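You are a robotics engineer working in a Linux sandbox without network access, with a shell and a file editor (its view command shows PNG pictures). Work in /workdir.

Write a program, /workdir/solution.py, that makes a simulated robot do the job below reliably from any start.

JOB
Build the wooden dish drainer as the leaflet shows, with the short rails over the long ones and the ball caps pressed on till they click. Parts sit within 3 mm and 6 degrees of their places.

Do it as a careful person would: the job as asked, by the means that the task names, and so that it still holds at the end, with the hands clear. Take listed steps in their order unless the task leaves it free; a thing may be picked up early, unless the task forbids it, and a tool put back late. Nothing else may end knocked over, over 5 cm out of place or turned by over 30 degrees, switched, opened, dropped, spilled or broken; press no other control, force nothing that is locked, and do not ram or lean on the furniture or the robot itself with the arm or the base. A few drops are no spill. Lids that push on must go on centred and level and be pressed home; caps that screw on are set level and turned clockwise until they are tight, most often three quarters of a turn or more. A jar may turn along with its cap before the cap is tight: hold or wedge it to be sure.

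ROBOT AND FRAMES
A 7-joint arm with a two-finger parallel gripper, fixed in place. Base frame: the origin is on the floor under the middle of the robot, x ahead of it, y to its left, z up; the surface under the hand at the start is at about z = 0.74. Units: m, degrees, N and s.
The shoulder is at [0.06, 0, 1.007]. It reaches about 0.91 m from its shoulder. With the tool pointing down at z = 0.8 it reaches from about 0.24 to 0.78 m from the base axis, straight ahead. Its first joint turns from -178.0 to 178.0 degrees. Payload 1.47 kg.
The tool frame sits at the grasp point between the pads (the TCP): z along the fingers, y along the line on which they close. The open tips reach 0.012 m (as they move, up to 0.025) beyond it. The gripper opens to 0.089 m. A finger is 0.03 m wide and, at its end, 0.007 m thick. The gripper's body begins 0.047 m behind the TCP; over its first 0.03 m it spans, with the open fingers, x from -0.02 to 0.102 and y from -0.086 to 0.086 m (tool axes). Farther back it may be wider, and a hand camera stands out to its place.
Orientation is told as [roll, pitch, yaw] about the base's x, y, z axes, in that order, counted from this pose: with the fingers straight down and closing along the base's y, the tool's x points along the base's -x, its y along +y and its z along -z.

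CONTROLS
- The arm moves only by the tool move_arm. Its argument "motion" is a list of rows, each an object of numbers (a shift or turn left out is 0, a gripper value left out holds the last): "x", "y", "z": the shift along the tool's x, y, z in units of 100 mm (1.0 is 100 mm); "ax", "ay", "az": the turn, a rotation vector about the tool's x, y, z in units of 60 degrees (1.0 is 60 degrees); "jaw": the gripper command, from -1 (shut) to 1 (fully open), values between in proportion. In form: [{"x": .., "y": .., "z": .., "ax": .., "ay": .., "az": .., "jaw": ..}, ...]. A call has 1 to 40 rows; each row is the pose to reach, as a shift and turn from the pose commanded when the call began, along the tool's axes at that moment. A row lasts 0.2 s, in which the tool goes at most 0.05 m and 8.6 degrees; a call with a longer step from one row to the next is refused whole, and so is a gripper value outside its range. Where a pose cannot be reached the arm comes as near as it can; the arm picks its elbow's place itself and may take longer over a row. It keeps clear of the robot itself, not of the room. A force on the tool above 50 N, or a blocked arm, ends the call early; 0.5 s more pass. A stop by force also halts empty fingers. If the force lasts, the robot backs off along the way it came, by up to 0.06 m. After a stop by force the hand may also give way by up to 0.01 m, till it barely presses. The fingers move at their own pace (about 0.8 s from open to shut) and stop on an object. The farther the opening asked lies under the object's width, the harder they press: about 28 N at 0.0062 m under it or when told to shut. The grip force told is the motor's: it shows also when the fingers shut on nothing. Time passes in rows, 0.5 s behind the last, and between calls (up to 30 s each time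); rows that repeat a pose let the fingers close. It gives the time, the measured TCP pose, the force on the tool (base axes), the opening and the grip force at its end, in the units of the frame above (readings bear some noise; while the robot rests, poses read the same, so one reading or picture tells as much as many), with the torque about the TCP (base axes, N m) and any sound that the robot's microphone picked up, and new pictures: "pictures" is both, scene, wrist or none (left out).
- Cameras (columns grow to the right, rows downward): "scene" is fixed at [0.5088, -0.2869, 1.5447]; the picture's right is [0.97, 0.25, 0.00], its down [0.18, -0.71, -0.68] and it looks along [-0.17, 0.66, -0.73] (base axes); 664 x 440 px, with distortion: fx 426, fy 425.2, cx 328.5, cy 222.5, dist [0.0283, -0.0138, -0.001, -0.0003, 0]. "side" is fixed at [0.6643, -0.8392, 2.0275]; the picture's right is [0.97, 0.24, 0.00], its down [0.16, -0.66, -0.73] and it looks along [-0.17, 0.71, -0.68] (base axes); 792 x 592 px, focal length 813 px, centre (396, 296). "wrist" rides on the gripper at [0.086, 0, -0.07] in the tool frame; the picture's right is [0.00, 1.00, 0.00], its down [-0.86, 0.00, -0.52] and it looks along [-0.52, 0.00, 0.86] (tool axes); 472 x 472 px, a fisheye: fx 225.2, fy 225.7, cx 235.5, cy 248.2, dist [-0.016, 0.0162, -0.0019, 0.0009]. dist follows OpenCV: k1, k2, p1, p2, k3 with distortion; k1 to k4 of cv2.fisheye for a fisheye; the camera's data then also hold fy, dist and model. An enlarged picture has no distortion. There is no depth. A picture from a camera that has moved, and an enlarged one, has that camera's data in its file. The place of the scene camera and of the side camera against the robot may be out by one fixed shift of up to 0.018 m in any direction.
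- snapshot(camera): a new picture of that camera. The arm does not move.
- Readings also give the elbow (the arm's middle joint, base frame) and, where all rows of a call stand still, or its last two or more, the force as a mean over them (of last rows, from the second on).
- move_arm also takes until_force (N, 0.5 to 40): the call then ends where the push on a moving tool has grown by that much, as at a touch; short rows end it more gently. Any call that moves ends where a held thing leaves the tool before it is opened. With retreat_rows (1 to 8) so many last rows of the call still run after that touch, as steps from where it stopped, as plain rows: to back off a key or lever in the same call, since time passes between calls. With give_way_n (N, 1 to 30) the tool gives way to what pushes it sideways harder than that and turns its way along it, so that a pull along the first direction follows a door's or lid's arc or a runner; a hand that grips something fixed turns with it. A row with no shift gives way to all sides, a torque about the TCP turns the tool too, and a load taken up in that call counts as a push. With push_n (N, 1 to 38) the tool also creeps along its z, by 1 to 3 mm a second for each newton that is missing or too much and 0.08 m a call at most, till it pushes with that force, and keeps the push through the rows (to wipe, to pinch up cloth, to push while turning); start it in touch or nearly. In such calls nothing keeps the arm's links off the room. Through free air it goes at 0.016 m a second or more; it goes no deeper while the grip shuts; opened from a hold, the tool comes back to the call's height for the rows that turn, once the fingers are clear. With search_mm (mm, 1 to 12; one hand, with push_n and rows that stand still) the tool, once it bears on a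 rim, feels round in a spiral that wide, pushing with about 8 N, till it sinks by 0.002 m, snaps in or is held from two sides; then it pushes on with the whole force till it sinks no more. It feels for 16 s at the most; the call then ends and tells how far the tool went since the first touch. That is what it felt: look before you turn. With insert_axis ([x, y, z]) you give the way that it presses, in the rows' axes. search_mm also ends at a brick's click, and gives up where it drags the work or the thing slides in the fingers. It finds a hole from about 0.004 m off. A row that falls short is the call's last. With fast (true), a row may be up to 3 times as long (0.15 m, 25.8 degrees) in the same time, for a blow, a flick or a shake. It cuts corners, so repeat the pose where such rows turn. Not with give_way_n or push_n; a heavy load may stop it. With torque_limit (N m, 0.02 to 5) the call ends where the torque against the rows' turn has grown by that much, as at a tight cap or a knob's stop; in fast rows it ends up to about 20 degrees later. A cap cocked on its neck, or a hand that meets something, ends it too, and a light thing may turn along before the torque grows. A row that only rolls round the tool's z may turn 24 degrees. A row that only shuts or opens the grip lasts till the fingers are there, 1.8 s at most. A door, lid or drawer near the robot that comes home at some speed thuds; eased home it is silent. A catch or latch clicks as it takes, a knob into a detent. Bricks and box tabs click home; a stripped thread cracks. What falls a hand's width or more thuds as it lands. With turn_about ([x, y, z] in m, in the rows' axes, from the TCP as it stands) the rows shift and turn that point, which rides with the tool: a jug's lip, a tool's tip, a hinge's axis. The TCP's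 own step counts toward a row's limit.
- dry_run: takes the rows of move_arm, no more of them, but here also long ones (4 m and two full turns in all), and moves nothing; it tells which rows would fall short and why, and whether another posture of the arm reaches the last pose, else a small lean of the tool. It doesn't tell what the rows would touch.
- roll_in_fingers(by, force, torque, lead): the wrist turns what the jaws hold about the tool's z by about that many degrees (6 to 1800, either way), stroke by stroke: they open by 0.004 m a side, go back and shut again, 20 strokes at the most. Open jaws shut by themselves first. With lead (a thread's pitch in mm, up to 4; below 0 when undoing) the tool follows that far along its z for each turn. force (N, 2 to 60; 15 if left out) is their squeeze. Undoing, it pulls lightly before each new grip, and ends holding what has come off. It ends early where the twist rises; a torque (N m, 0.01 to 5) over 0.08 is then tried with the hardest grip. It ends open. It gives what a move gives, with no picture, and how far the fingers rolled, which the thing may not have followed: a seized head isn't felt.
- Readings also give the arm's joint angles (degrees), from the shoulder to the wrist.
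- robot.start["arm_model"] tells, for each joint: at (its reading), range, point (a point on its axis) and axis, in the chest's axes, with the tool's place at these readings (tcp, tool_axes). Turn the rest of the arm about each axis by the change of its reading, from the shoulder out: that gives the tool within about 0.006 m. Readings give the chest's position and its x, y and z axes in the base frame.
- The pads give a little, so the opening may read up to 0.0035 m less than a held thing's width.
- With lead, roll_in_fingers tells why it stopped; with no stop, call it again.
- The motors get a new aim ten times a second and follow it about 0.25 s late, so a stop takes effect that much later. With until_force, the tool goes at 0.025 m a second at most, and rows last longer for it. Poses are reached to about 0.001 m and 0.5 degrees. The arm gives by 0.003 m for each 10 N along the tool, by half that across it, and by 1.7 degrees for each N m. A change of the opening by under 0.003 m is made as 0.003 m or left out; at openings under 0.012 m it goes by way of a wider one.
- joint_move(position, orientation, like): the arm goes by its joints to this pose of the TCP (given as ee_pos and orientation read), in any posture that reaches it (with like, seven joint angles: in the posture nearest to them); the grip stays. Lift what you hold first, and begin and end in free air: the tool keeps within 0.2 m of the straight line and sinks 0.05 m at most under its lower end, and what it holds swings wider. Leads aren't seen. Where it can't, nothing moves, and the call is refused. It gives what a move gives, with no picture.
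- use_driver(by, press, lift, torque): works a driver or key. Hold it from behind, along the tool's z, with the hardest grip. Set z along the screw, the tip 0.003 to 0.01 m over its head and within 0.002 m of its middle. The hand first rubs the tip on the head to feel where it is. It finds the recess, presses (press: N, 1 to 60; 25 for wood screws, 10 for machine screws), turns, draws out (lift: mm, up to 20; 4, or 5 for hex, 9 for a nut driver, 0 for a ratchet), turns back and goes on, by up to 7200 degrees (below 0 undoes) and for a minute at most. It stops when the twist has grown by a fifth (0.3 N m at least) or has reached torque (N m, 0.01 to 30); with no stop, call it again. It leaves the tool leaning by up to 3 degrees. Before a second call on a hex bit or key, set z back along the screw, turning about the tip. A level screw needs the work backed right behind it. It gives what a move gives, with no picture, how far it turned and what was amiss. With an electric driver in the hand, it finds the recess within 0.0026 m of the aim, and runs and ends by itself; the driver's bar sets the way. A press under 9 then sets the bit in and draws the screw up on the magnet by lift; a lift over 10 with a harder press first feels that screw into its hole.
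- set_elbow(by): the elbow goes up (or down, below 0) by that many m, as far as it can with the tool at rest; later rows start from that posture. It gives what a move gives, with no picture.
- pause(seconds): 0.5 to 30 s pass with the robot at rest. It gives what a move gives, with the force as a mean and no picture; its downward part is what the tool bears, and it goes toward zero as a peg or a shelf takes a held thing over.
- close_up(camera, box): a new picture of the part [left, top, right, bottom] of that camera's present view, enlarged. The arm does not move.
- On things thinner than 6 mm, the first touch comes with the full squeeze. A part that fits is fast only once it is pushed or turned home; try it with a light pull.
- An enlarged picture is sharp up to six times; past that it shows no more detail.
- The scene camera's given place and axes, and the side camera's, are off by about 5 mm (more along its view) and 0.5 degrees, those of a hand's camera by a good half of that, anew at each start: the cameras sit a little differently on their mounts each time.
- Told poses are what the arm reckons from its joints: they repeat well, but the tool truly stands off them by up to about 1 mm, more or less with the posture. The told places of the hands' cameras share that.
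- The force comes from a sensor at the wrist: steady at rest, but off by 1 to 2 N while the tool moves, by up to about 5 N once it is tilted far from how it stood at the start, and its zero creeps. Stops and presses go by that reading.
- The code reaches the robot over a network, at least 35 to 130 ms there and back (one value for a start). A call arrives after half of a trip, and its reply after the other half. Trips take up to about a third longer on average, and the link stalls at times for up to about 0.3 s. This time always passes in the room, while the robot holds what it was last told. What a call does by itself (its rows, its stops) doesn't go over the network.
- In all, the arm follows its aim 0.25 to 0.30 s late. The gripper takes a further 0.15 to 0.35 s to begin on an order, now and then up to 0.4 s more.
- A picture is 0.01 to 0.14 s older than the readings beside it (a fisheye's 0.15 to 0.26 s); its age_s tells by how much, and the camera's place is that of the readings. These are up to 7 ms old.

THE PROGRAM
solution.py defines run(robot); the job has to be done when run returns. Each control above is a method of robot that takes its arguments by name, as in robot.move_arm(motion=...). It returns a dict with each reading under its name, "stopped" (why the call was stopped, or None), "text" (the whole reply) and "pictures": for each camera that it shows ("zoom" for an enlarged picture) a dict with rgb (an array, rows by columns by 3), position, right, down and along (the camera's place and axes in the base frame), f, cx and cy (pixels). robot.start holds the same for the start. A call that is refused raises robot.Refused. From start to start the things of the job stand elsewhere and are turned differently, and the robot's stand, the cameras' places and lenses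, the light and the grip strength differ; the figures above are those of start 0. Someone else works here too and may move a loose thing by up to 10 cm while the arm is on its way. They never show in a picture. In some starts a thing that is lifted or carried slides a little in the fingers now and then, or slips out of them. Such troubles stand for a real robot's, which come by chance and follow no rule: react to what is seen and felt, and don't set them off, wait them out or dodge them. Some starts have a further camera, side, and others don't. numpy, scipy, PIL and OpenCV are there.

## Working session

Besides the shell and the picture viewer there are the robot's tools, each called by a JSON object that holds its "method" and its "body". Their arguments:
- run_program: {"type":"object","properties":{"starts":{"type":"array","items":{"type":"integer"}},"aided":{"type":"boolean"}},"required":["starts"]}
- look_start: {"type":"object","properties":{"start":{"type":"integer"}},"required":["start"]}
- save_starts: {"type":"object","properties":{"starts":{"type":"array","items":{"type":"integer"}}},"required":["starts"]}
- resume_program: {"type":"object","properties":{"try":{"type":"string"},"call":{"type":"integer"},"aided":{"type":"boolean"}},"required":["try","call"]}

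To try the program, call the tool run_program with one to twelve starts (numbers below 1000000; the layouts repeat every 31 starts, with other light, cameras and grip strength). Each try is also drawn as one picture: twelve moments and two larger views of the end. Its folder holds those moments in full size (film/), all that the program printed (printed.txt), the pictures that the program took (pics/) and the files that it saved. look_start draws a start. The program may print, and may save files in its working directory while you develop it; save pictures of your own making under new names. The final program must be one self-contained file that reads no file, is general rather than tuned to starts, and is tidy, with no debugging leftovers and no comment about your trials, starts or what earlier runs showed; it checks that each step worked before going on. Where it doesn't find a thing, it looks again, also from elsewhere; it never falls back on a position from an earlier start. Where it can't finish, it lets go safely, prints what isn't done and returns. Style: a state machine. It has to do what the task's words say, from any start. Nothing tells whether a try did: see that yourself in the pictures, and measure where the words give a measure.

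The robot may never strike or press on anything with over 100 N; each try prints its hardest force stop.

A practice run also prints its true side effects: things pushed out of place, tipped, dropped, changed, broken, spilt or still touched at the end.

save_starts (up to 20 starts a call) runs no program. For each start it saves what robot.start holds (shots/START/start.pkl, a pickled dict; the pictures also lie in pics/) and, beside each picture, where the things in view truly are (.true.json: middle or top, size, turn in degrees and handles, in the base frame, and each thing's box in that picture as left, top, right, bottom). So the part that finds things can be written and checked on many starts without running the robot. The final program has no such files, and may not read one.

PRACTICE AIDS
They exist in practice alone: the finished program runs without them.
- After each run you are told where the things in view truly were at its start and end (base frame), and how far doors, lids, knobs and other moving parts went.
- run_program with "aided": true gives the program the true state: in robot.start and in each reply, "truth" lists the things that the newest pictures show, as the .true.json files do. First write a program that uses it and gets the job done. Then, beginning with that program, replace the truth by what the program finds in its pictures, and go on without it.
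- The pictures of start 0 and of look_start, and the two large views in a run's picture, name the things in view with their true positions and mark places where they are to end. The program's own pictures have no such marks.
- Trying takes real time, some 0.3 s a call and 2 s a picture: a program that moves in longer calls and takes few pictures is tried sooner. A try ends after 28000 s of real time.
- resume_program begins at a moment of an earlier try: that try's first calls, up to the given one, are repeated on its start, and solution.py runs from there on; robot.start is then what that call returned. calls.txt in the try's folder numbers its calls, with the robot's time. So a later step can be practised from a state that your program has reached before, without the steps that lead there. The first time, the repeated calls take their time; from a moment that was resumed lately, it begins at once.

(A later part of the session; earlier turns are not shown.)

```bash
cd /workdir && cat dev/s8_job.py
```

```text
# ---------------------------------------------------------------- the job

class Job:
    """The state machine. Each state is a method that returns the next state, or None at the end."""

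    SETBACKS_PER_STEP, SHIFTS_PER_STEP, PRESSES_PER_CAP, INSPECTIONS = 24, 14, 3, 3

    def __init__(self, robot):
        self.robot = robot
        self.arm, self.world = Arm(robot), World()
        self.pilot = Pilot(self.arm, self.world)
        self.eyes = Eyes(robot, self.arm, self.world, self.pilot)
        self.seat = self.part = self.hold = self.rest = self.goal = None
        self.setbacks = self.shifts = self.misses = self.jams = self.presses = self.inspections = 0
        self.is_board_checked = False
        self.last_seen, self.hunts = None, 0
        self.trouble, self.dead_ends, self.flaws = "", [], []

    def run(self):
        state = self.find_board
        while state:
            dbg('==', state.__name__, self.part and self.part.kind.name, self.arm.reply['time_s'], self.arm.joints)
            try:
                state = state()
            except (Setback, self.robot.Refused, ValueError, IndexError, cv2.error) as error:
                dbg('SETBACK', repr(error), '' if isinstance(error, Setback) else traceback.format_exc())
                self.trouble = str(error)
                self.setbacks += 1
                if self.setbacks > self.SETBACKS_PER_STEP + 2:
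                    state = self.report
                else:
                    state = self.recover

    # -- getting to know the table

    def find_board(self):
        """Finds the board in the first pictures, or else by looking round, and confirms it from above."""
        arm, board = self.arm, self.world.board
        heading = bearing(arm.pose.p - arm.shoulder)
        if self.setbacks:
            heading = (0, 50, -50, 100, -100)[(self.setbacks - 1) % 5]
            arm.jump(arm.overlook(heading))
            views = [self.eyes.wide()]
        else:
            views = [View(picture, np.zeros(6)) for picture in self.robot.start["pictures"].values()]
        found = [search_flat([view], BOARD_EDGES, BOARD_TOP, arm.shoulder + 0.3 * level(heading), 0.65,
                             np.arange(0, 360, 3), 0.004)[0] for view in views]
        guess = max(found, key=lambda option: option[0])[1]
        arm.jump(arm.overlook(bearing(guess.p - arm.shoulder), 0.38))
        arm.run([arm.aim] * 2)
        score, fit = self.eyes.find_base(board, [self.eyes.wide()], guess.p, 0.12)
        if score < 0.4:
            raise Setback("the board is not in sight")
        board.pose = fit.pose
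        return self.survey

    def survey(self):
        """Calibrates the camera on the board and maps the leaflet, the trays and the loose parts."""
        world, eyes = self.world, self.eyes
        middle = world.board.pose.p
        heading = bearing(middle - self.arm.shoulder)
        views = []
        for side in (0, 38, -38):
            self.pilot.travel(self.arm.overlook(heading + side + 9 * np.sin(2 * self.setbacks)))
            views.append(eyes.wide())
        world.leaflet = search_flat(views, LEAFLET_EDGES, TABLE, middle + 0.22 * level(heading), 0.25,
                                    heading + np.arange(-150, -29, 3), 0.005, tint=(0, 0, 1))[0][1]
        near = []
        for twist, lean in ((-80, 0), (80, 0), (0, 14)):
            self.pilot.travel(eyes.aimed_at(middle, twist, lean, 0.27))
            near += eyes.look(0.01, world.board.pose([(x, y, 0) for x, y in CORNER_HOLES]))
        eyes.calibrate(views + near)
        dbg('fix', eyes.fix, world.board.pose.p, world.board.pose.yaw)
        if not eyes.track(world.board, near):
            raise Setback("the board has moved")
        for tray in (world.peg_tray, world.rail_tray):
            score, fit = eyes.find_base(tray, views, middle, 0.5)
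            if score < 0.3 or fit.share < 0.3:
                raise Setback(f"the {tray.name} is not in sight")
            tray.pose = fit.pose
        world.stock()

        views += near[::2]
        pot = Part(POT, world.peg_tray.pose @ Pose(TRAY_POT), status=ROUGH)
        pot.pose = eyes.search(pot, views[:3], pot.middle, 0.06, 1)[0].pose
        world.parts.append(pot)
        dbg('pot', pot.pose.p, pot.tilt, dbg_truth('pot', pot.middle))
        world.parts += [Part(CAP, CAP.pose_at(ball, Z), status=ROUGH) for ball in eyes.balls(views, middle, 0.55)[:4]]
        return self.choose

    def choose(self):
        """Takes up the leaflet's next step."""
        if self.part and self.part.seat and self.part.kind is CAP and not self.part.is_pressed:
            return self.press_cap
        seat = next(iter(self.world.empty_seats()), None)
        if seat is None:
            return self.inspect
        if seat is not self.seat:
            self.seat, self.part = seat, None
            self.setbacks = self.shifts = self.misses = self.jams = self.presses = 0
            self.dead_ends, self.pilot.used_spots, self.arm.clicked = [], [], False
        if self.part is None or self.part.seat:
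            loose = [part for part in self.world.parts if part.kind is seat.kind and not part.seat]
            if loose:
                self.part = min(loose, key=lambda part: np.linalg.norm(part.middle - self.world.board.pose.p))
            else:
                self.part = Part(seat.kind, self.world.peg_tray.pose)
                self.world.parts.append(self.part)
                self.lose(self.part.pose)
        return {KNOWN: self.approach, ROUGH: self.study, LOST: self.hunt}[self.part.status]

    # -- finding a part

    def lose(self, pose):
        """Notes that the part has to be searched for."""
        part = self.part
        part.pose, part.status, part.seat = pose, LOST, None
        if self.last_seen is None:
            self.last_seen, self.hunts = at_height(part.middle, TRAY_TOP + 0.02), 0

    def hunt(self):
        """Searches for a part that was dropped or moved: where it was last seen, and by turns all round there."""
        part, eyes = self.part, self.eyes
        centre = self.last_seen + 0.17 * level(137.0 * self.hunts) * (self.hunts > 1 and self.hunts % 4 != 1)
        self.hunts += 1
        views = eyes.circle(centre, 0.26, part, lambda wide: [])
        if part.base and not eyes.track(part.base, views):
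            part.base = None
        eyes.track(self.world.board, views)
        found = eyes.candidates(part, views, centre)
        dbg('hunt', centre, [(round(g.merit, 2), type(g.kind).__name__, g.middle.round(3)) for g in sorted(found, key=lambda g: -g.merit)[:4]])
        if not found:
            raise Setback(f"a {part.kind.name} cannot be found")

        def promise(guess):
            return guess.merit - 0.15 * sum(np.linalg.norm(guess.middle - point) < 0.03 for point in self.dead_ends)

        _, part.kind, part.pose = max(found, key=promise)
        part.status = ROUGH
        return self.study

    def study(self):
        """Looks closely at a part from three sides, to learn just how it stands or lies."""
        part, eyes = self.part, self.eyes
        views = eyes.circle(part.middle, 0.16 if part.kind is CAP else 0.22, part, lambda wide: eyes.spot(part, wide))
        eyes.track(self.world.board, views)
        guess = eyes.measure(part, views)
        if guess is None:
            self.dead_ends.append(part.middle)
            self.lose(part.pose)
            raise Setback(f"a {part.kind.name} is not where it was")
        part.kind, part.pose, part.status, self.last_seen = guess.kind, guess.pose, KNOWN, None
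        part.seat = self.world.seat_under(part)
        part.base = self.world.board if part.seat else None
        return self.choose

    # -- handling a part

    def approach(self):
        """Chooses a grasp, goes over it and checks the part's place from there."""
        part, kind = self.part, self.part.kind
        if self.shifts > self.SHIFTS_PER_STEP:
            self.trouble = f"a {kind.name} cannot be brought into a good hold"
            return self.withdraw
        plan = self.pilot.plan(part, self.world.board.pose @ self.seat.pose)
        if plan.hold is None or self.misses >= 3:
            return self.push
        self.pilot.width, self.rest = plan.width, plan.rest
        dbg('shift' if self.rest else 'hold', plan.cost, self.arm.polar(plan.hold), plan.opening)
        self.misses += 1
        self.pilot.travel(plan.hold, plan.opening)
        views = self.eyes.look(kind.width, *part.ends())
        frame = Pose(part.middle)
        spread = [3, 3, 0, 0, 0, 0 if kind.is_round and part.tilt < 1 else 2]
        fit = self.eyes.fit_part(part, views, spread, (0.005, 0.002, 0.001), frame)
        dbg_fit('approach', part, views, fit)
        if fit.share < 0.3:
            part.status = ROUGH
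            raise Setback(f"a {kind.name} is not where it was")
        self.hold, part.pose = fit.pose @ part.pose.inverse() @ plan.hold, fit.pose
        return self.pick

    def push(self):
        """Pushes a part that lies too tight to be taken out into the open."""
        arm, part = self.arm, self.part
        stroke = self.pilot.plan_push(part)
        self.shifts, self.misses, part.status = self.shifts + 1, 0, ROUGH
        if stroke is None:
            raise Setback(f"a {part.kind.name} lies where the hand cannot get at it")
        start, end, shift, is_rolling = stroke
        dbg('PUSH', is_rolling, part.middle, shift * 1000, arm.polar(start))
        self.pilot.travel(start)
        arm.grip(0)
        if arm.line(start, 0.005, rest=2, until_force=5):
            raise Setback(f"the hand met something on its way to a {part.kind.name}")
        if is_rolling:
            idle = arm.force
            arm.line(start.shifted(-0.008 * Z), 0.002, until_force=2)
            arm.line(arm.aim.shifted(2 * shift), 0.002, push_n=3, insert_axis=(-arm.aim.R[2]).tolist())
            dbg('   pushed', arm.reply['stopped'], (arm.pose.p - end.p) * 1000, arm.force - idle)
            arm.ease(idle)
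        else:
            arm.line(end, 0.005, rest=1, until_force=6)
            dbg('   pushed', str(arm.reply['stopped'])[:20], (arm.pose.p - end.p) * 1000, arm.force)
            shift = shift + (arm.pose.p - end.p) * [1, 1, 0]
            arm.line(start, 0.008)
        part.pose, part.base = part.pose.shifted(shift), None
        self.pilot.rise()
        return self.study

    def pick(self):
        arm, part = self.arm, self.part
        part.status = ROUGH
        arm.line(Pose(at_height(self.hold.p, arm.aim.p[2] - 0.005), self.hold.R), 0.005)
        stopped = arm.line(self.hold, 0.005, rest=1, until_force=6)
        dbg('down', stopped, (arm.pose.p - self.hold.p) * 1000, arm.force)
        if stopped and arm.pose.p[2] - self.hold.p[2] > 0.002:
            raise Setback(f"the hand met something on its way to a {part.kind.name}")
        grip = arm.pose.inverse() @ part.pose
        arm.grip(0)
        dbg('shut', arm.gap, arm.force)
        if not self.pilot.holds():
            arm.grip(max(arm.gap, self.pilot.width) + 0.005)
            raise Setback(f"the fingers missed a {part.kind.name}")
        self.pilot.load, self.pilot.grip = part, grip.shifted(-grip(part.kind.middle)[1] * Y)
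        part.base, part.status, self.misses = None, KNOWN, 0
        self.pilot.rise(0.03)
        return self.set_down if self.rest else self.carry

    def set_down(self):
        """Puts the load on a free spot, from where it can be taken in a better way."""
        arm, part = self.arm, self.part
        self.pilot.travel(self.rest)
        self.shifts += 1
        arm.line(self.rest.shifted(-0.006 * Z), 0.003, until_force=3)
        dbg('rest', str(arm.reply['stopped'])[:20], (arm.pose.p - self.rest.p) * 1000, arm.force)
        self.pilot.let_go()
        self.pilot.used_spots.append(part.middle)
        part.status = ROUGH
        self.pilot.rise()
        return self.study

    def carry(self):
        """Brings the load over its seat. A cap stops a little short of it, so that it does not hide its pin."""
        goal = self.pilot.placing_pose(self.world.board.pose @ self.seat.pose)
        if goal is None:
            self.rest = self.pilot.plan_rest()
            raise Setback(f"a {self.part.kind.name} cannot be brought to its place as it is held")
        dbg('goal', self.arm.polar(goal))
        standoff = 0.025 * Z - 0.018 * level(goal.yaw) if self.part.kind is CAP else 0.012 * Z
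        self.pilot.travel(goal.shifted(self.seat.entry * Z + standoff))
        return self.align

    def align(self):
        """Measures the board and the load in the same pictures."""
        arm, part, kind, seat, board = self.arm, self.part, self.part.kind, self.seat, self.world.board
        part.pose, before = arm.pose @ self.pilot.grip, board.pose
        groups = part.ends()
        if kind.is_round:
            groups = [[part.pose.p, (board.pose @ seat.pose)(seat.entry * Z)], [part.pose(kind.height * Z)]]
        views = self.eyes.look(kind.width, *groups)
        is_confirmed, self.is_board_checked = self.is_board_checked, False
        if not self.eyes.track(board, views) and not is_confirmed:
            return self.check_board
        if before.gap_to(board.pose)[0] > 0.008:
            return self.carry
        self.pilot.grip = arm.pose.inverse() @ self.eyes.fit_load(views).pose
        target = self.eyes.target(seat, views)
        if not self.pilot.is_ready(target):
            return self.carry
        self.goal = self.pilot.aligned(target)
        arm.line(Pose(at_height(self.goal.p, arm.aim.p[2] - 0.002), self.goal.R), 0.005)
        return self.feel_in if kind in (CAP, POT) else self.insert

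    def check_board(self):
        """Looks for the board from three sides."""
        board = self.world.board
        if not self.eyes.track(board, self.eyes.circle(board.pose.p, 0.27, None, lambda wide: [])):
            raise Setback("the board is not where it was")
        self.is_board_checked = True
        return self.carry

    def lower(self, aside, force):
        """Lowers the load by feel, a little aside from its goal. Returns what the force read in free air."""
        arm, goal = self.arm, self.goal.shifted(aside)
        arm.line(goal.shifted((self.seat.entry + 0.003) * Z), 0.004, rest=2)
        arm.resync()
        idle = arm.force
        arm.line(goal.shifted(-0.008 * Z), 0.003, until_force=force)
        dbg('in', str(arm.reply['stopped'])[:20], (arm.pose.p - self.goal.p) * 1000, arm.force - idle)
        return idle

    def height(self):
        """How far the load is above its seat."""
        self.pilot.check_load()
        return self.arm.pose.p[2] - self.goal.p[2]

    def has_entered(self):
        return self.height() < self.seat.entry - self.seat.lead_in

    def insert(self):
        """Lowers the load. If it catches on the rim, it is pressed lightly and left to find its way."""
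        arm = self.arm
        idle = self.lower(np.zeros(3), 5)
        if self.height() > 0.003:
            arm.press(9, 8, give_way_n=1.5)
            dbg('PRESS', arm.reply['stopped'], (arm.pose.p - self.goal.p) * 1000, arm.force - idle)
            arm.ease(idle)
        if self.jams and not self.has_entered():
            arm.press(8, 3, search_mm=4)
            dbg('SEARCH', arm.reply['stopped'], (arm.pose.p - self.goal.p) * 1000, arm.force - idle)
            arm.ease(idle)
        return self.release

    def feel_in(self):
        """Tries the load lightly at spots round the one where it sank most.

        A press would swivel a cap in the fingers, and would not guide the pot. The first spot lies a little inward,
        since the arm yields outward as it bears on something.
        """
        inward, stride = bearing(self.arm.shoulder - self.goal.p), 0.0006 if self.part.kind is CAP else 0.0012
        aside, tries = 0.0004 * level(inward), []
        while len(tries) < 12 and not self.has_entered():
            self.lower(aside, 4)
            tries.append((self.height(), aside))
            aside = min(tries, key=lambda tried: tried[0])[1] + stride * level(inward + 137.5 * len(tries))
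        return self.release

    def release(self):
        """Lets go of a part that has gone in, and checks how it sits. A cap is checked by touch, as it is pressed."""
        part, board = self.part, self.world.board
        if not self.has_entered():
            self.jams += 1
            raise Setback(f"a {part.kind.name} does not go in")
        felt_home = abs(self.height()) < 0.0025
        self.pilot.let_go()
        part.pose, part.status = board.pose @ self.seat.pose, ROUGH
        self.pilot.rise()
        part.base = board
        if part.kind is not CAP:
            views = self.eyes.look(0.03, *part.ends())
            self.eyes.track(board, views)
            shares = [guess.merit for guess in self.eyes.socketed(part, views, part.middle, 0.005)]
            dbg('seated', part.kind.name, *shares)
            if max(shares, default=0) < 0.35 or not felt_home:
                return self.study
        part.seat, part.status = self.seat, KNOWN
        return self.choose

    def press_cap(self):
        """Presses on a cap with the shut fingers till it clicks. One that has caught on its pin is taken off again."""
        arm, cap = self.arm, self.part
        tool = self.pilot.pressing_pose(cap)
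        self.pilot.travel(tool)
        arm.grip(0)
        arm.line(tool.shifted(0.011 * Z), 0.005, rest=2)
        idle = arm.force
        arm.line(tool.shifted(-0.008 * Z), 0.002, until_force=3)
        dbg('touch', (arm.pose.p - tool.p) * 1000, arm.clicked)
        height = arm.pose.p[2] - tool.p[2]
        if height < -0.005:
            self.lose(cap.pose)
            raise Setback("a ball cap is not felt on its post")
        if height > 0.002:
            cap.pose, cap.seat, cap.status = cap.pose.shifted(height * Z), None, ROUGH
            raise Setback("a ball cap has caught on its pin")
        arm.press(22, 10)
        if not arm.clicked:
            arm.press(34, 10)
        dbg('CLICK', arm.clicked, (arm.pose.p - tool.p) * 1000, arm.force - idle)
        arm.ease(idle)
        self.pilot.rise()
        self.presses += 1
        cap.is_pressed = arm.clicked or self.presses >= self.PRESSES_PER_CAP
        if cap.is_pressed and not arm.clicked:
            self.flaws.append("a ball cap did not click")
        return self.choose

    # -- setbacks and the end

    def recover(self):
        """Gets the hand into free air, finds out whether it still has its load, and takes up the step again."""
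        arm, pilot = self.arm, self.pilot
        arm.wait(1.0)
        if pilot.load and not pilot.holds():
            self.lose(arm.pose @ pilot.grip)
            pilot.load = None
            arm.wait(2.0)
        arm.resync()
        pilot.rise()
        if self.setbacks > self.SETBACKS_PER_STEP:
            return self.give_up
        if not self.world.parts:
            return self.find_board
        if pilot.load and self.jams >= 3:
            self.rest, self.jams = pilot.plan_rest(), 1
        if pilot.load:
            return self.set_down if self.rest else self.carry
        return self.choose

    def inspect(self):
        """Looks the finished drainer over from three sides, and goes back to a peg or pot that is out of place."""
        world = self.world
        self.inspections += 1
        views = self.eyes.circle(world.board.pose(0.05 * Z), 0.27, None, lambda wide: [])
        self.eyes.track(world.board, views)
        astray = [part for part in world.parts if part.seat and self.eyes.is_astray(part, views)]
        unpinned = [part for part in astray if part.kind in (PEG, POT)]
        if unpinned and self.inspections < self.INSPECTIONS:
            for part in unpinned:
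                part.seat, part.status = None, ROUGH
            return self.choose
        self.flaws += [f"a {part.kind.name} seems out of place" for part in astray]
        return self.withdraw

    def give_up(self):
        """Sets down what the hand holds."""
        if self.pilot.load:
            self.rest = self.pilot.plan_rest() or self.arm.aim
            self.pilot.travel(self.rest)
            self.arm.line(self.arm.aim.shifted(-0.2 * Z), 0.005, until_force=3)
            self.pilot.let_go()
            self.pilot.rise()
        return self.withdraw

    def withdraw(self):
        self.pilot.travel(self.arm.overlook(bearing(self.arm.pose.p - self.arm.shoulder), 0.34), FULL_GAP)
        return self.report

    def report(self):
        missing = [seat.kind.name for seat in self.world.empty_seats()]
        if missing:
            counts = ", ".join(f"{missing.count(name)} x {name}" for name in dict.fromkeys(missing))
            self.flaws.append(f"{counts} still to be fitted ({self.trouble})")
        print(f"Not done: {'; '.join(self.flaws)}." if self.flaws else "The dish drainer is built.")


def run(robot):
    Job(robot).run()
```

```bash
cd /workdir && cat dev/s0_head.py dev/s1_geom.py dev/s4_arm.py
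```

```text
"""Builds the wooden dish drainer: pegs, posts, long rails, short rails, ball caps, cutlery pot."""
from collections import namedtuple
from contextlib import suppress

import cv2
import numpy as np
from scipy import ndimage
from scipy.optimize import least_squares
from scipy.spatial.transform import Rotation

X, Y, Z = np.eye(3)


# ---------------------------------------------------------------- geometry

def unit(v):
    return v / (np.linalg.norm(v, axis=-1, keepdims=True) + 1e-12)


def wrap(degrees):
    return (degrees + 180.0) % 360.0 - 180.0


def turn(axis, degrees):
    """Rotation matrix (or stack of them) about a unit axis."""
    return Rotation.from_rotvec(np.multiply.outer(degrees, axis), degrees=True).as_matrix()


def bearing(v):
    return np.degrees(np.arctan2(v[..., 1], v[..., 0]))


def level(degrees):
    """Horizontal unit vector with that bearing."""
    a = np.radians(degrees)
    return np.stack([np.cos(a), np.sin(a), np.zeros_like(a)], -1)


def angle_between(a, b):
    return np.degrees(np.arccos(np.clip(np.sum(unit(a) * unit(b), -1), -1, 1)))


def at_height(p, z):
    return np.array([p[0], p[1], z])


def axes_along(axis):
    """A frame with its z along an axis and its y level."""
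    side = unit(np.cross(Z, axis) + 1e-7 * Y)
    return np.column_stack([np.cross(side, axis), side, axis])


def tool_axes(heading, lean=0.0):
    """Tool pointing down, its x along `heading`, the fingers leaning that way by `lean` degrees."""
    return turn(Z, heading) @ np.diag([1.0, -1.0, -1.0]) @ turn(Y, lean)


class Pose:
    """A rigid placement; `a @ b` chains two, `a(points)` maps points."""

    def __init__(self, p=(0, 0, 0), R=None):
        self.p = np.array(p, float)
        self.R = np.eye(3) if R is None else np.array(R, float)

    @staticmethod
    def flat(x, y, z, yaw):
        return Pose((x, y, z), turn(Z, yaw))

    def __call__(self, points):
        return np.asarray(points) @ self.R.T + self.p

    def __matmul__(self, other):
        product = self.R @ other.R
        return Pose(self(other.p), 1.5 * product - 0.5 * product @ product.T @ product)  # stays orthonormal

    def inverse(self):
        return Pose(-self.R.T @ self.p, self.R.T)

    def shifted(self, by):
        return Pose(self.p + by, self.R)

    def nudged(self, step):
        """Moved along its own axes by step[:3] (mm) and turned about them by step[3:] (degrees)."""
        return self @ Pose(step[:3] / 1000, Rotation.from_rotvec(step[3:], degrees=True).as_matrix())

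    def gap_to(self, other):
        """Distance and angle to another pose."""
        angle = Rotation.from_matrix(self.R.T @ other.R).magnitude()
        return np.linalg.norm(self.p - other.p), np.degrees(angle)

    @property
    def yaw(self):
        return bearing(self.R[:, 0])


# ---------------------------------------------------------------- the arm

UPPER_ARM, FOREARM, FOREARM_KINK, WRIST_OFFSET, HAND_LENGTH = 0.2977, 0.3512, 12.75, 0.076, 0.247
FULL_GAP = 0.0889
POINTING_DOWN = np.diag([-1.0, 1.0, -1.0])


def tip_reach(gap):
    """How far the finger tips stand beyond the TCP at an opening."""
    return np.sqrt(0.055 ** 2 - (gap / 2 - 0.009) ** 2) - 0.030


def hand_boxes(gap):
    """The hand's solids in the tool frame, fingers first."""
    tip, inner, here = tip_reach(gap), gap / 2, Pose()
    boxes = []
    for s in (1, -1):
        boxes += [Box(here, (-0.016, s * inner, tip - 0.011), (0.016, s * (inner + 0.0075), tip)),
                  Box(here, (-0.016, s * inner, tip - 0.038), (0.016, s * (inner + 0.015), tip - 0.010))]
    for s in (1, -1):
        boxes += [Box(here, (-0.018, s * (inner + 0.004), tip - 0.055), (0.018, s * (inner + 0.026), tip - 0.036)),
                  Box(here, (-0.016, s * (inner + 0.004), -0.085), (0.016, s * (0.056 + gap / 3), tip - 0.052))]
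    return boxes + [Box(here, (-0.021, -0.052, -0.080), (0.021, 0.052, -0.046)),
                    Box(here, (-0.038, -0.052, -0.170), (0.038, 0.052, -0.080)),
                    Box(here, (-0.064, -0.020, -0.120), (-0.030, 0.020, -0.076)),
                    Box(here, (0.068, -0.020, -0.105), (0.110, 0.020, -0.046)),
                    Box(here, (0.030, -0.010, -0.135), (0.090, 0.010, -0.085))]


def skin(boxes, spacing=0.011):
    """Points spread over the surfaces of boxes."""
    points = []
    for box in boxes:
        ticks = [np.linspace(-h, h, max(2, int(np.ceil(2 * h / spacing)) + 1)) for h in box.half]
        grid = np.stack(np.meshgrid(*ticks), -1).reshape(-1, 3)
        points.append(box.pose(grid[np.any(np.isclose(np.abs(grid), box.half), 1)]))
    return np.vstack(points)


class Posture:
    """How the arm stands, with its elbow up, for a tool pose."""

    def __init__(self, shoulder, pose):
        axis = pose.R[:, 2]
        self.flange = pose.p - HAND_LENGTH * axis
        forearm = unit((self.flange - shoulder) * [1, 1, 0])
        for _ in range(6):
            offset = unit(forearm - (forearm @ axis) * axis)
            self.wrist = self.flange - WRIST_OFFSET * offset
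            way = self.wrist - shoulder
            self.span = np.linalg.norm(way)
            out = unit(way * [1, 1, 0])
            cosine = (UPPER_ARM ** 2 + self.span ** 2 - FOREARM ** 2) / (2 * UPPER_ARM * self.span)
            rise = np.arcsin(way[2] / self.span) + np.arccos(np.clip(cosine, -1, 1))
            self.elbow = shoulder + UPPER_ARM * (np.cos(rise) * out + np.sin(rise) * Z)
            dip = np.arctan2((self.wrist - self.elbow)[2], (self.wrist - self.elbow) @ out) - np.radians(FOREARM_KINK)
            forearm = np.cos(dip) * out + np.sin(dip) * Z
        self.bend = np.degrees(np.arccos(forearm @ axis))
        self.swivel = np.degrees(np.arccos(np.clip(np.cross(axis, offset) @ np.cross(out, Z), -1, 1)))
        self.roll = np.degrees(np.arctan2(-offset @ pose.R[:, 1], offset @ pose.R[:, 0]))

    @property
    def easy(self):
        """Within reach and well away from the joints' limits and the wrist's dead point."""
        return 0.19 < self.span < 0.636 and 18 < self.bend < 150 and self.swivel < 85 and abs(self.roll) < 155

    @property
    def possible(self):
        """Good enough to pass through."""
        return 0.17 < self.span < 0.647 and 10 < self.bend < 160 and self.swivel < 100 and abs(self.roll) < 168

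    def spine(self):
        """Points along the middle of the wrist and forearm."""
        return np.vstack([np.linspace(self.flange, self.wrist, 3), np.linspace(self.wrist, self.elbow, 6)])


class Arm:
    """Moves the tool in the base frame and keeps the latest readings."""

    def __init__(self, robot):
        self.robot = robot
        self.shoulder = np.array(robot.start["chest position"]) + robot.start["arm_model"]["point"][1]
        self.jaw, self.clicked = 1.0, False
        self.read(robot.start)
        self.aim = self.pose

    def read(self, reply):
        turned = Rotation.from_euler("xyz", reply["orientation"], degrees=True).as_matrix()
        self.pose = Pose(reply["ee_pos"], turned @ POINTING_DOWN)
        self.force = np.array(reply.get("mean force", reply["wrist_force"]))
        self.gap = reply["finger_gap"]
        self.joints = np.array(reply["joint angles"])
        self.clicked |= any(sound in str(reply.get("heard")) for sound in ("snap", "click"))
        self.reply = reply

    def posture(self, pose):
        return Posture(self.shoulder, pose)

    def polar(self, pose):
        """A pose as bearing, radius, height, lean (two) and twist, all told from the shoulder's axis."""
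        out = pose.p - self.shoulder
        local = turn(Z, -bearing(out)) @ pose.R
        lean = unit(np.cross(-Z, local[:, 2])) * angle_between(-Z, local[:, 2])
        twist = bearing(Rotation.from_rotvec(-lean, degrees=True).apply(local[:, 0]))
        return np.array([bearing(out), np.hypot(out[0], out[1]), pose.p[2], lean[0], lean[1], twist])

    def from_polar(self, polar):
        heading, radius, z, lean_x, lean_y, twist = polar
        lean = Rotation.from_rotvec([lean_x, lean_y, 0], degrees=True).as_matrix()
        return Pose(at_height(self.shoulder + radius * level(heading), z), turn(Z, heading) @ lean @ tool_axes(twist))

    def run(self, poses, **options):
        """Sends poses as rows. Returns why the arm stopped early, or None."""
        for first in range(0, len(poses), 40):
            batch, back = poses[first:first + 40], self.aim.inverse()
            rows = []
            for pose in batch:
                step = back @ pose
                values = np.r_[step.p * 10, Rotation.from_matrix(step.R).as_rotvec(degrees=True) / 60]
                rows.append(dict(zip(("x", "y", "z", "ax", "ay", "az"), values.tolist()), jaw=self.jaw))
            self.read(self.robot.move_arm(motion=rows, **options))
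            stopped = self.reply["stopped"]
            if stopped and "on the row's line" in stopped:
                way = unit(batch[-1].p - self.aim.p)
                self.aim = Pose(self.aim.p + way * (way @ (self.pose.p - self.aim.p)), batch[-1].R)
            elif stopped or "push_n" in options or "give_way_n" in options:
                self.aim = self.pose
            else:
                self.aim = batch[-1]
            if stopped:
                return stopped
        return None

    def resync(self):
        """At rest in free air: draws the reckoned aim to within the joints' play of the measured pose."""
        shift, swing = self.aim.p - self.pose.p, Rotation.from_matrix(self.pose.R.T @ self.aim.R).as_rotvec(True)
        self.aim = self.pose.nudged(np.r_[0, 0, 0, swing.clip(-0.15, 0.15)]).shifted(shift.clip(-0.0004, 0.0004))

    def line(self, goal, step=0.02, rest=0, **options):
        """A straight move in rows of at most `step`, then `rest` rows standing still."""
        distance, angle = self.aim.gap_to(goal)
        count = int(max(1, np.ceil(distance / step), np.ceil(angle / 5)))
        swing = Rotation.from_matrix(self.aim.R.T @ goal.R).as_rotvec()
        poses = [Pose(self.aim.p + t * (goal.p - self.aim.p), self.aim.R @ Rotation.from_rotvec(t * swing).as_matrix())
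                 for t in np.arange(1, count + 1) / count]
        return self.run(poses + [goal] * rest, **options)

    def press(self, force, rows, **options):
        """Bears straight down with a steady force."""
        return self.run([self.aim] * rows, push_n=force, insert_axis=(-self.aim.R[2]).tolist(), **options)

    def ease(self, idle):
        """Backs off till the force is back at `idle`, its reading in free air."""
        for _ in range(4):
            load = self.force - idle
            if np.linalg.norm(load) < 1.5:
                break
            self.line(self.aim.shifted(load * [0.00015, 0.00015, 0.0005]), 0.005, rest=2)
        self.resync()

    def set_gap(self, gap):
        self.jaw = float(np.clip(2 * gap / FULL_GAP - 1, -1, 1))

    def grip(self, gap):
        """Opens or shuts the fingers at rest."""
        self.set_gap(gap)
        self.run([self.aim] * 3)

    def wait(self, seconds):
        self.read(self.robot.pause(seconds=seconds))

    @property
    def drift(self):
        """How far the upper arm has rolled away from the elbow-up posture."""
        return abs(wrap(self.joints[2]))

    def raise_elbow(self):
        self.read(self.robot.set_elbow(by=0.3))
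        self.resync()

    def overlook(self, heading, radius=0.40):
        """A pose high over the table."""
        return Pose(at_height(self.shoulder + radius * level(heading), 1.1), tool_axes(heading, 18))

    def jump(self, goal):
        """Goes to a pose by the joints, into the elbow-up posture."""
        angles = Rotation.from_matrix(goal.R @ POINTING_DOWN).as_euler("xyz", degrees=True)
        heading, *_, twist = self.polar(goal)
        self.read(self.robot.joint_move(position=goal.p.tolist(), orientation=angles.tolist(),
                                        like=[float(heading), -15, 0, 115, 0, 65, float(-twist)]))
        self.aim = self.pose if self.reply["stopped"] else goal
```

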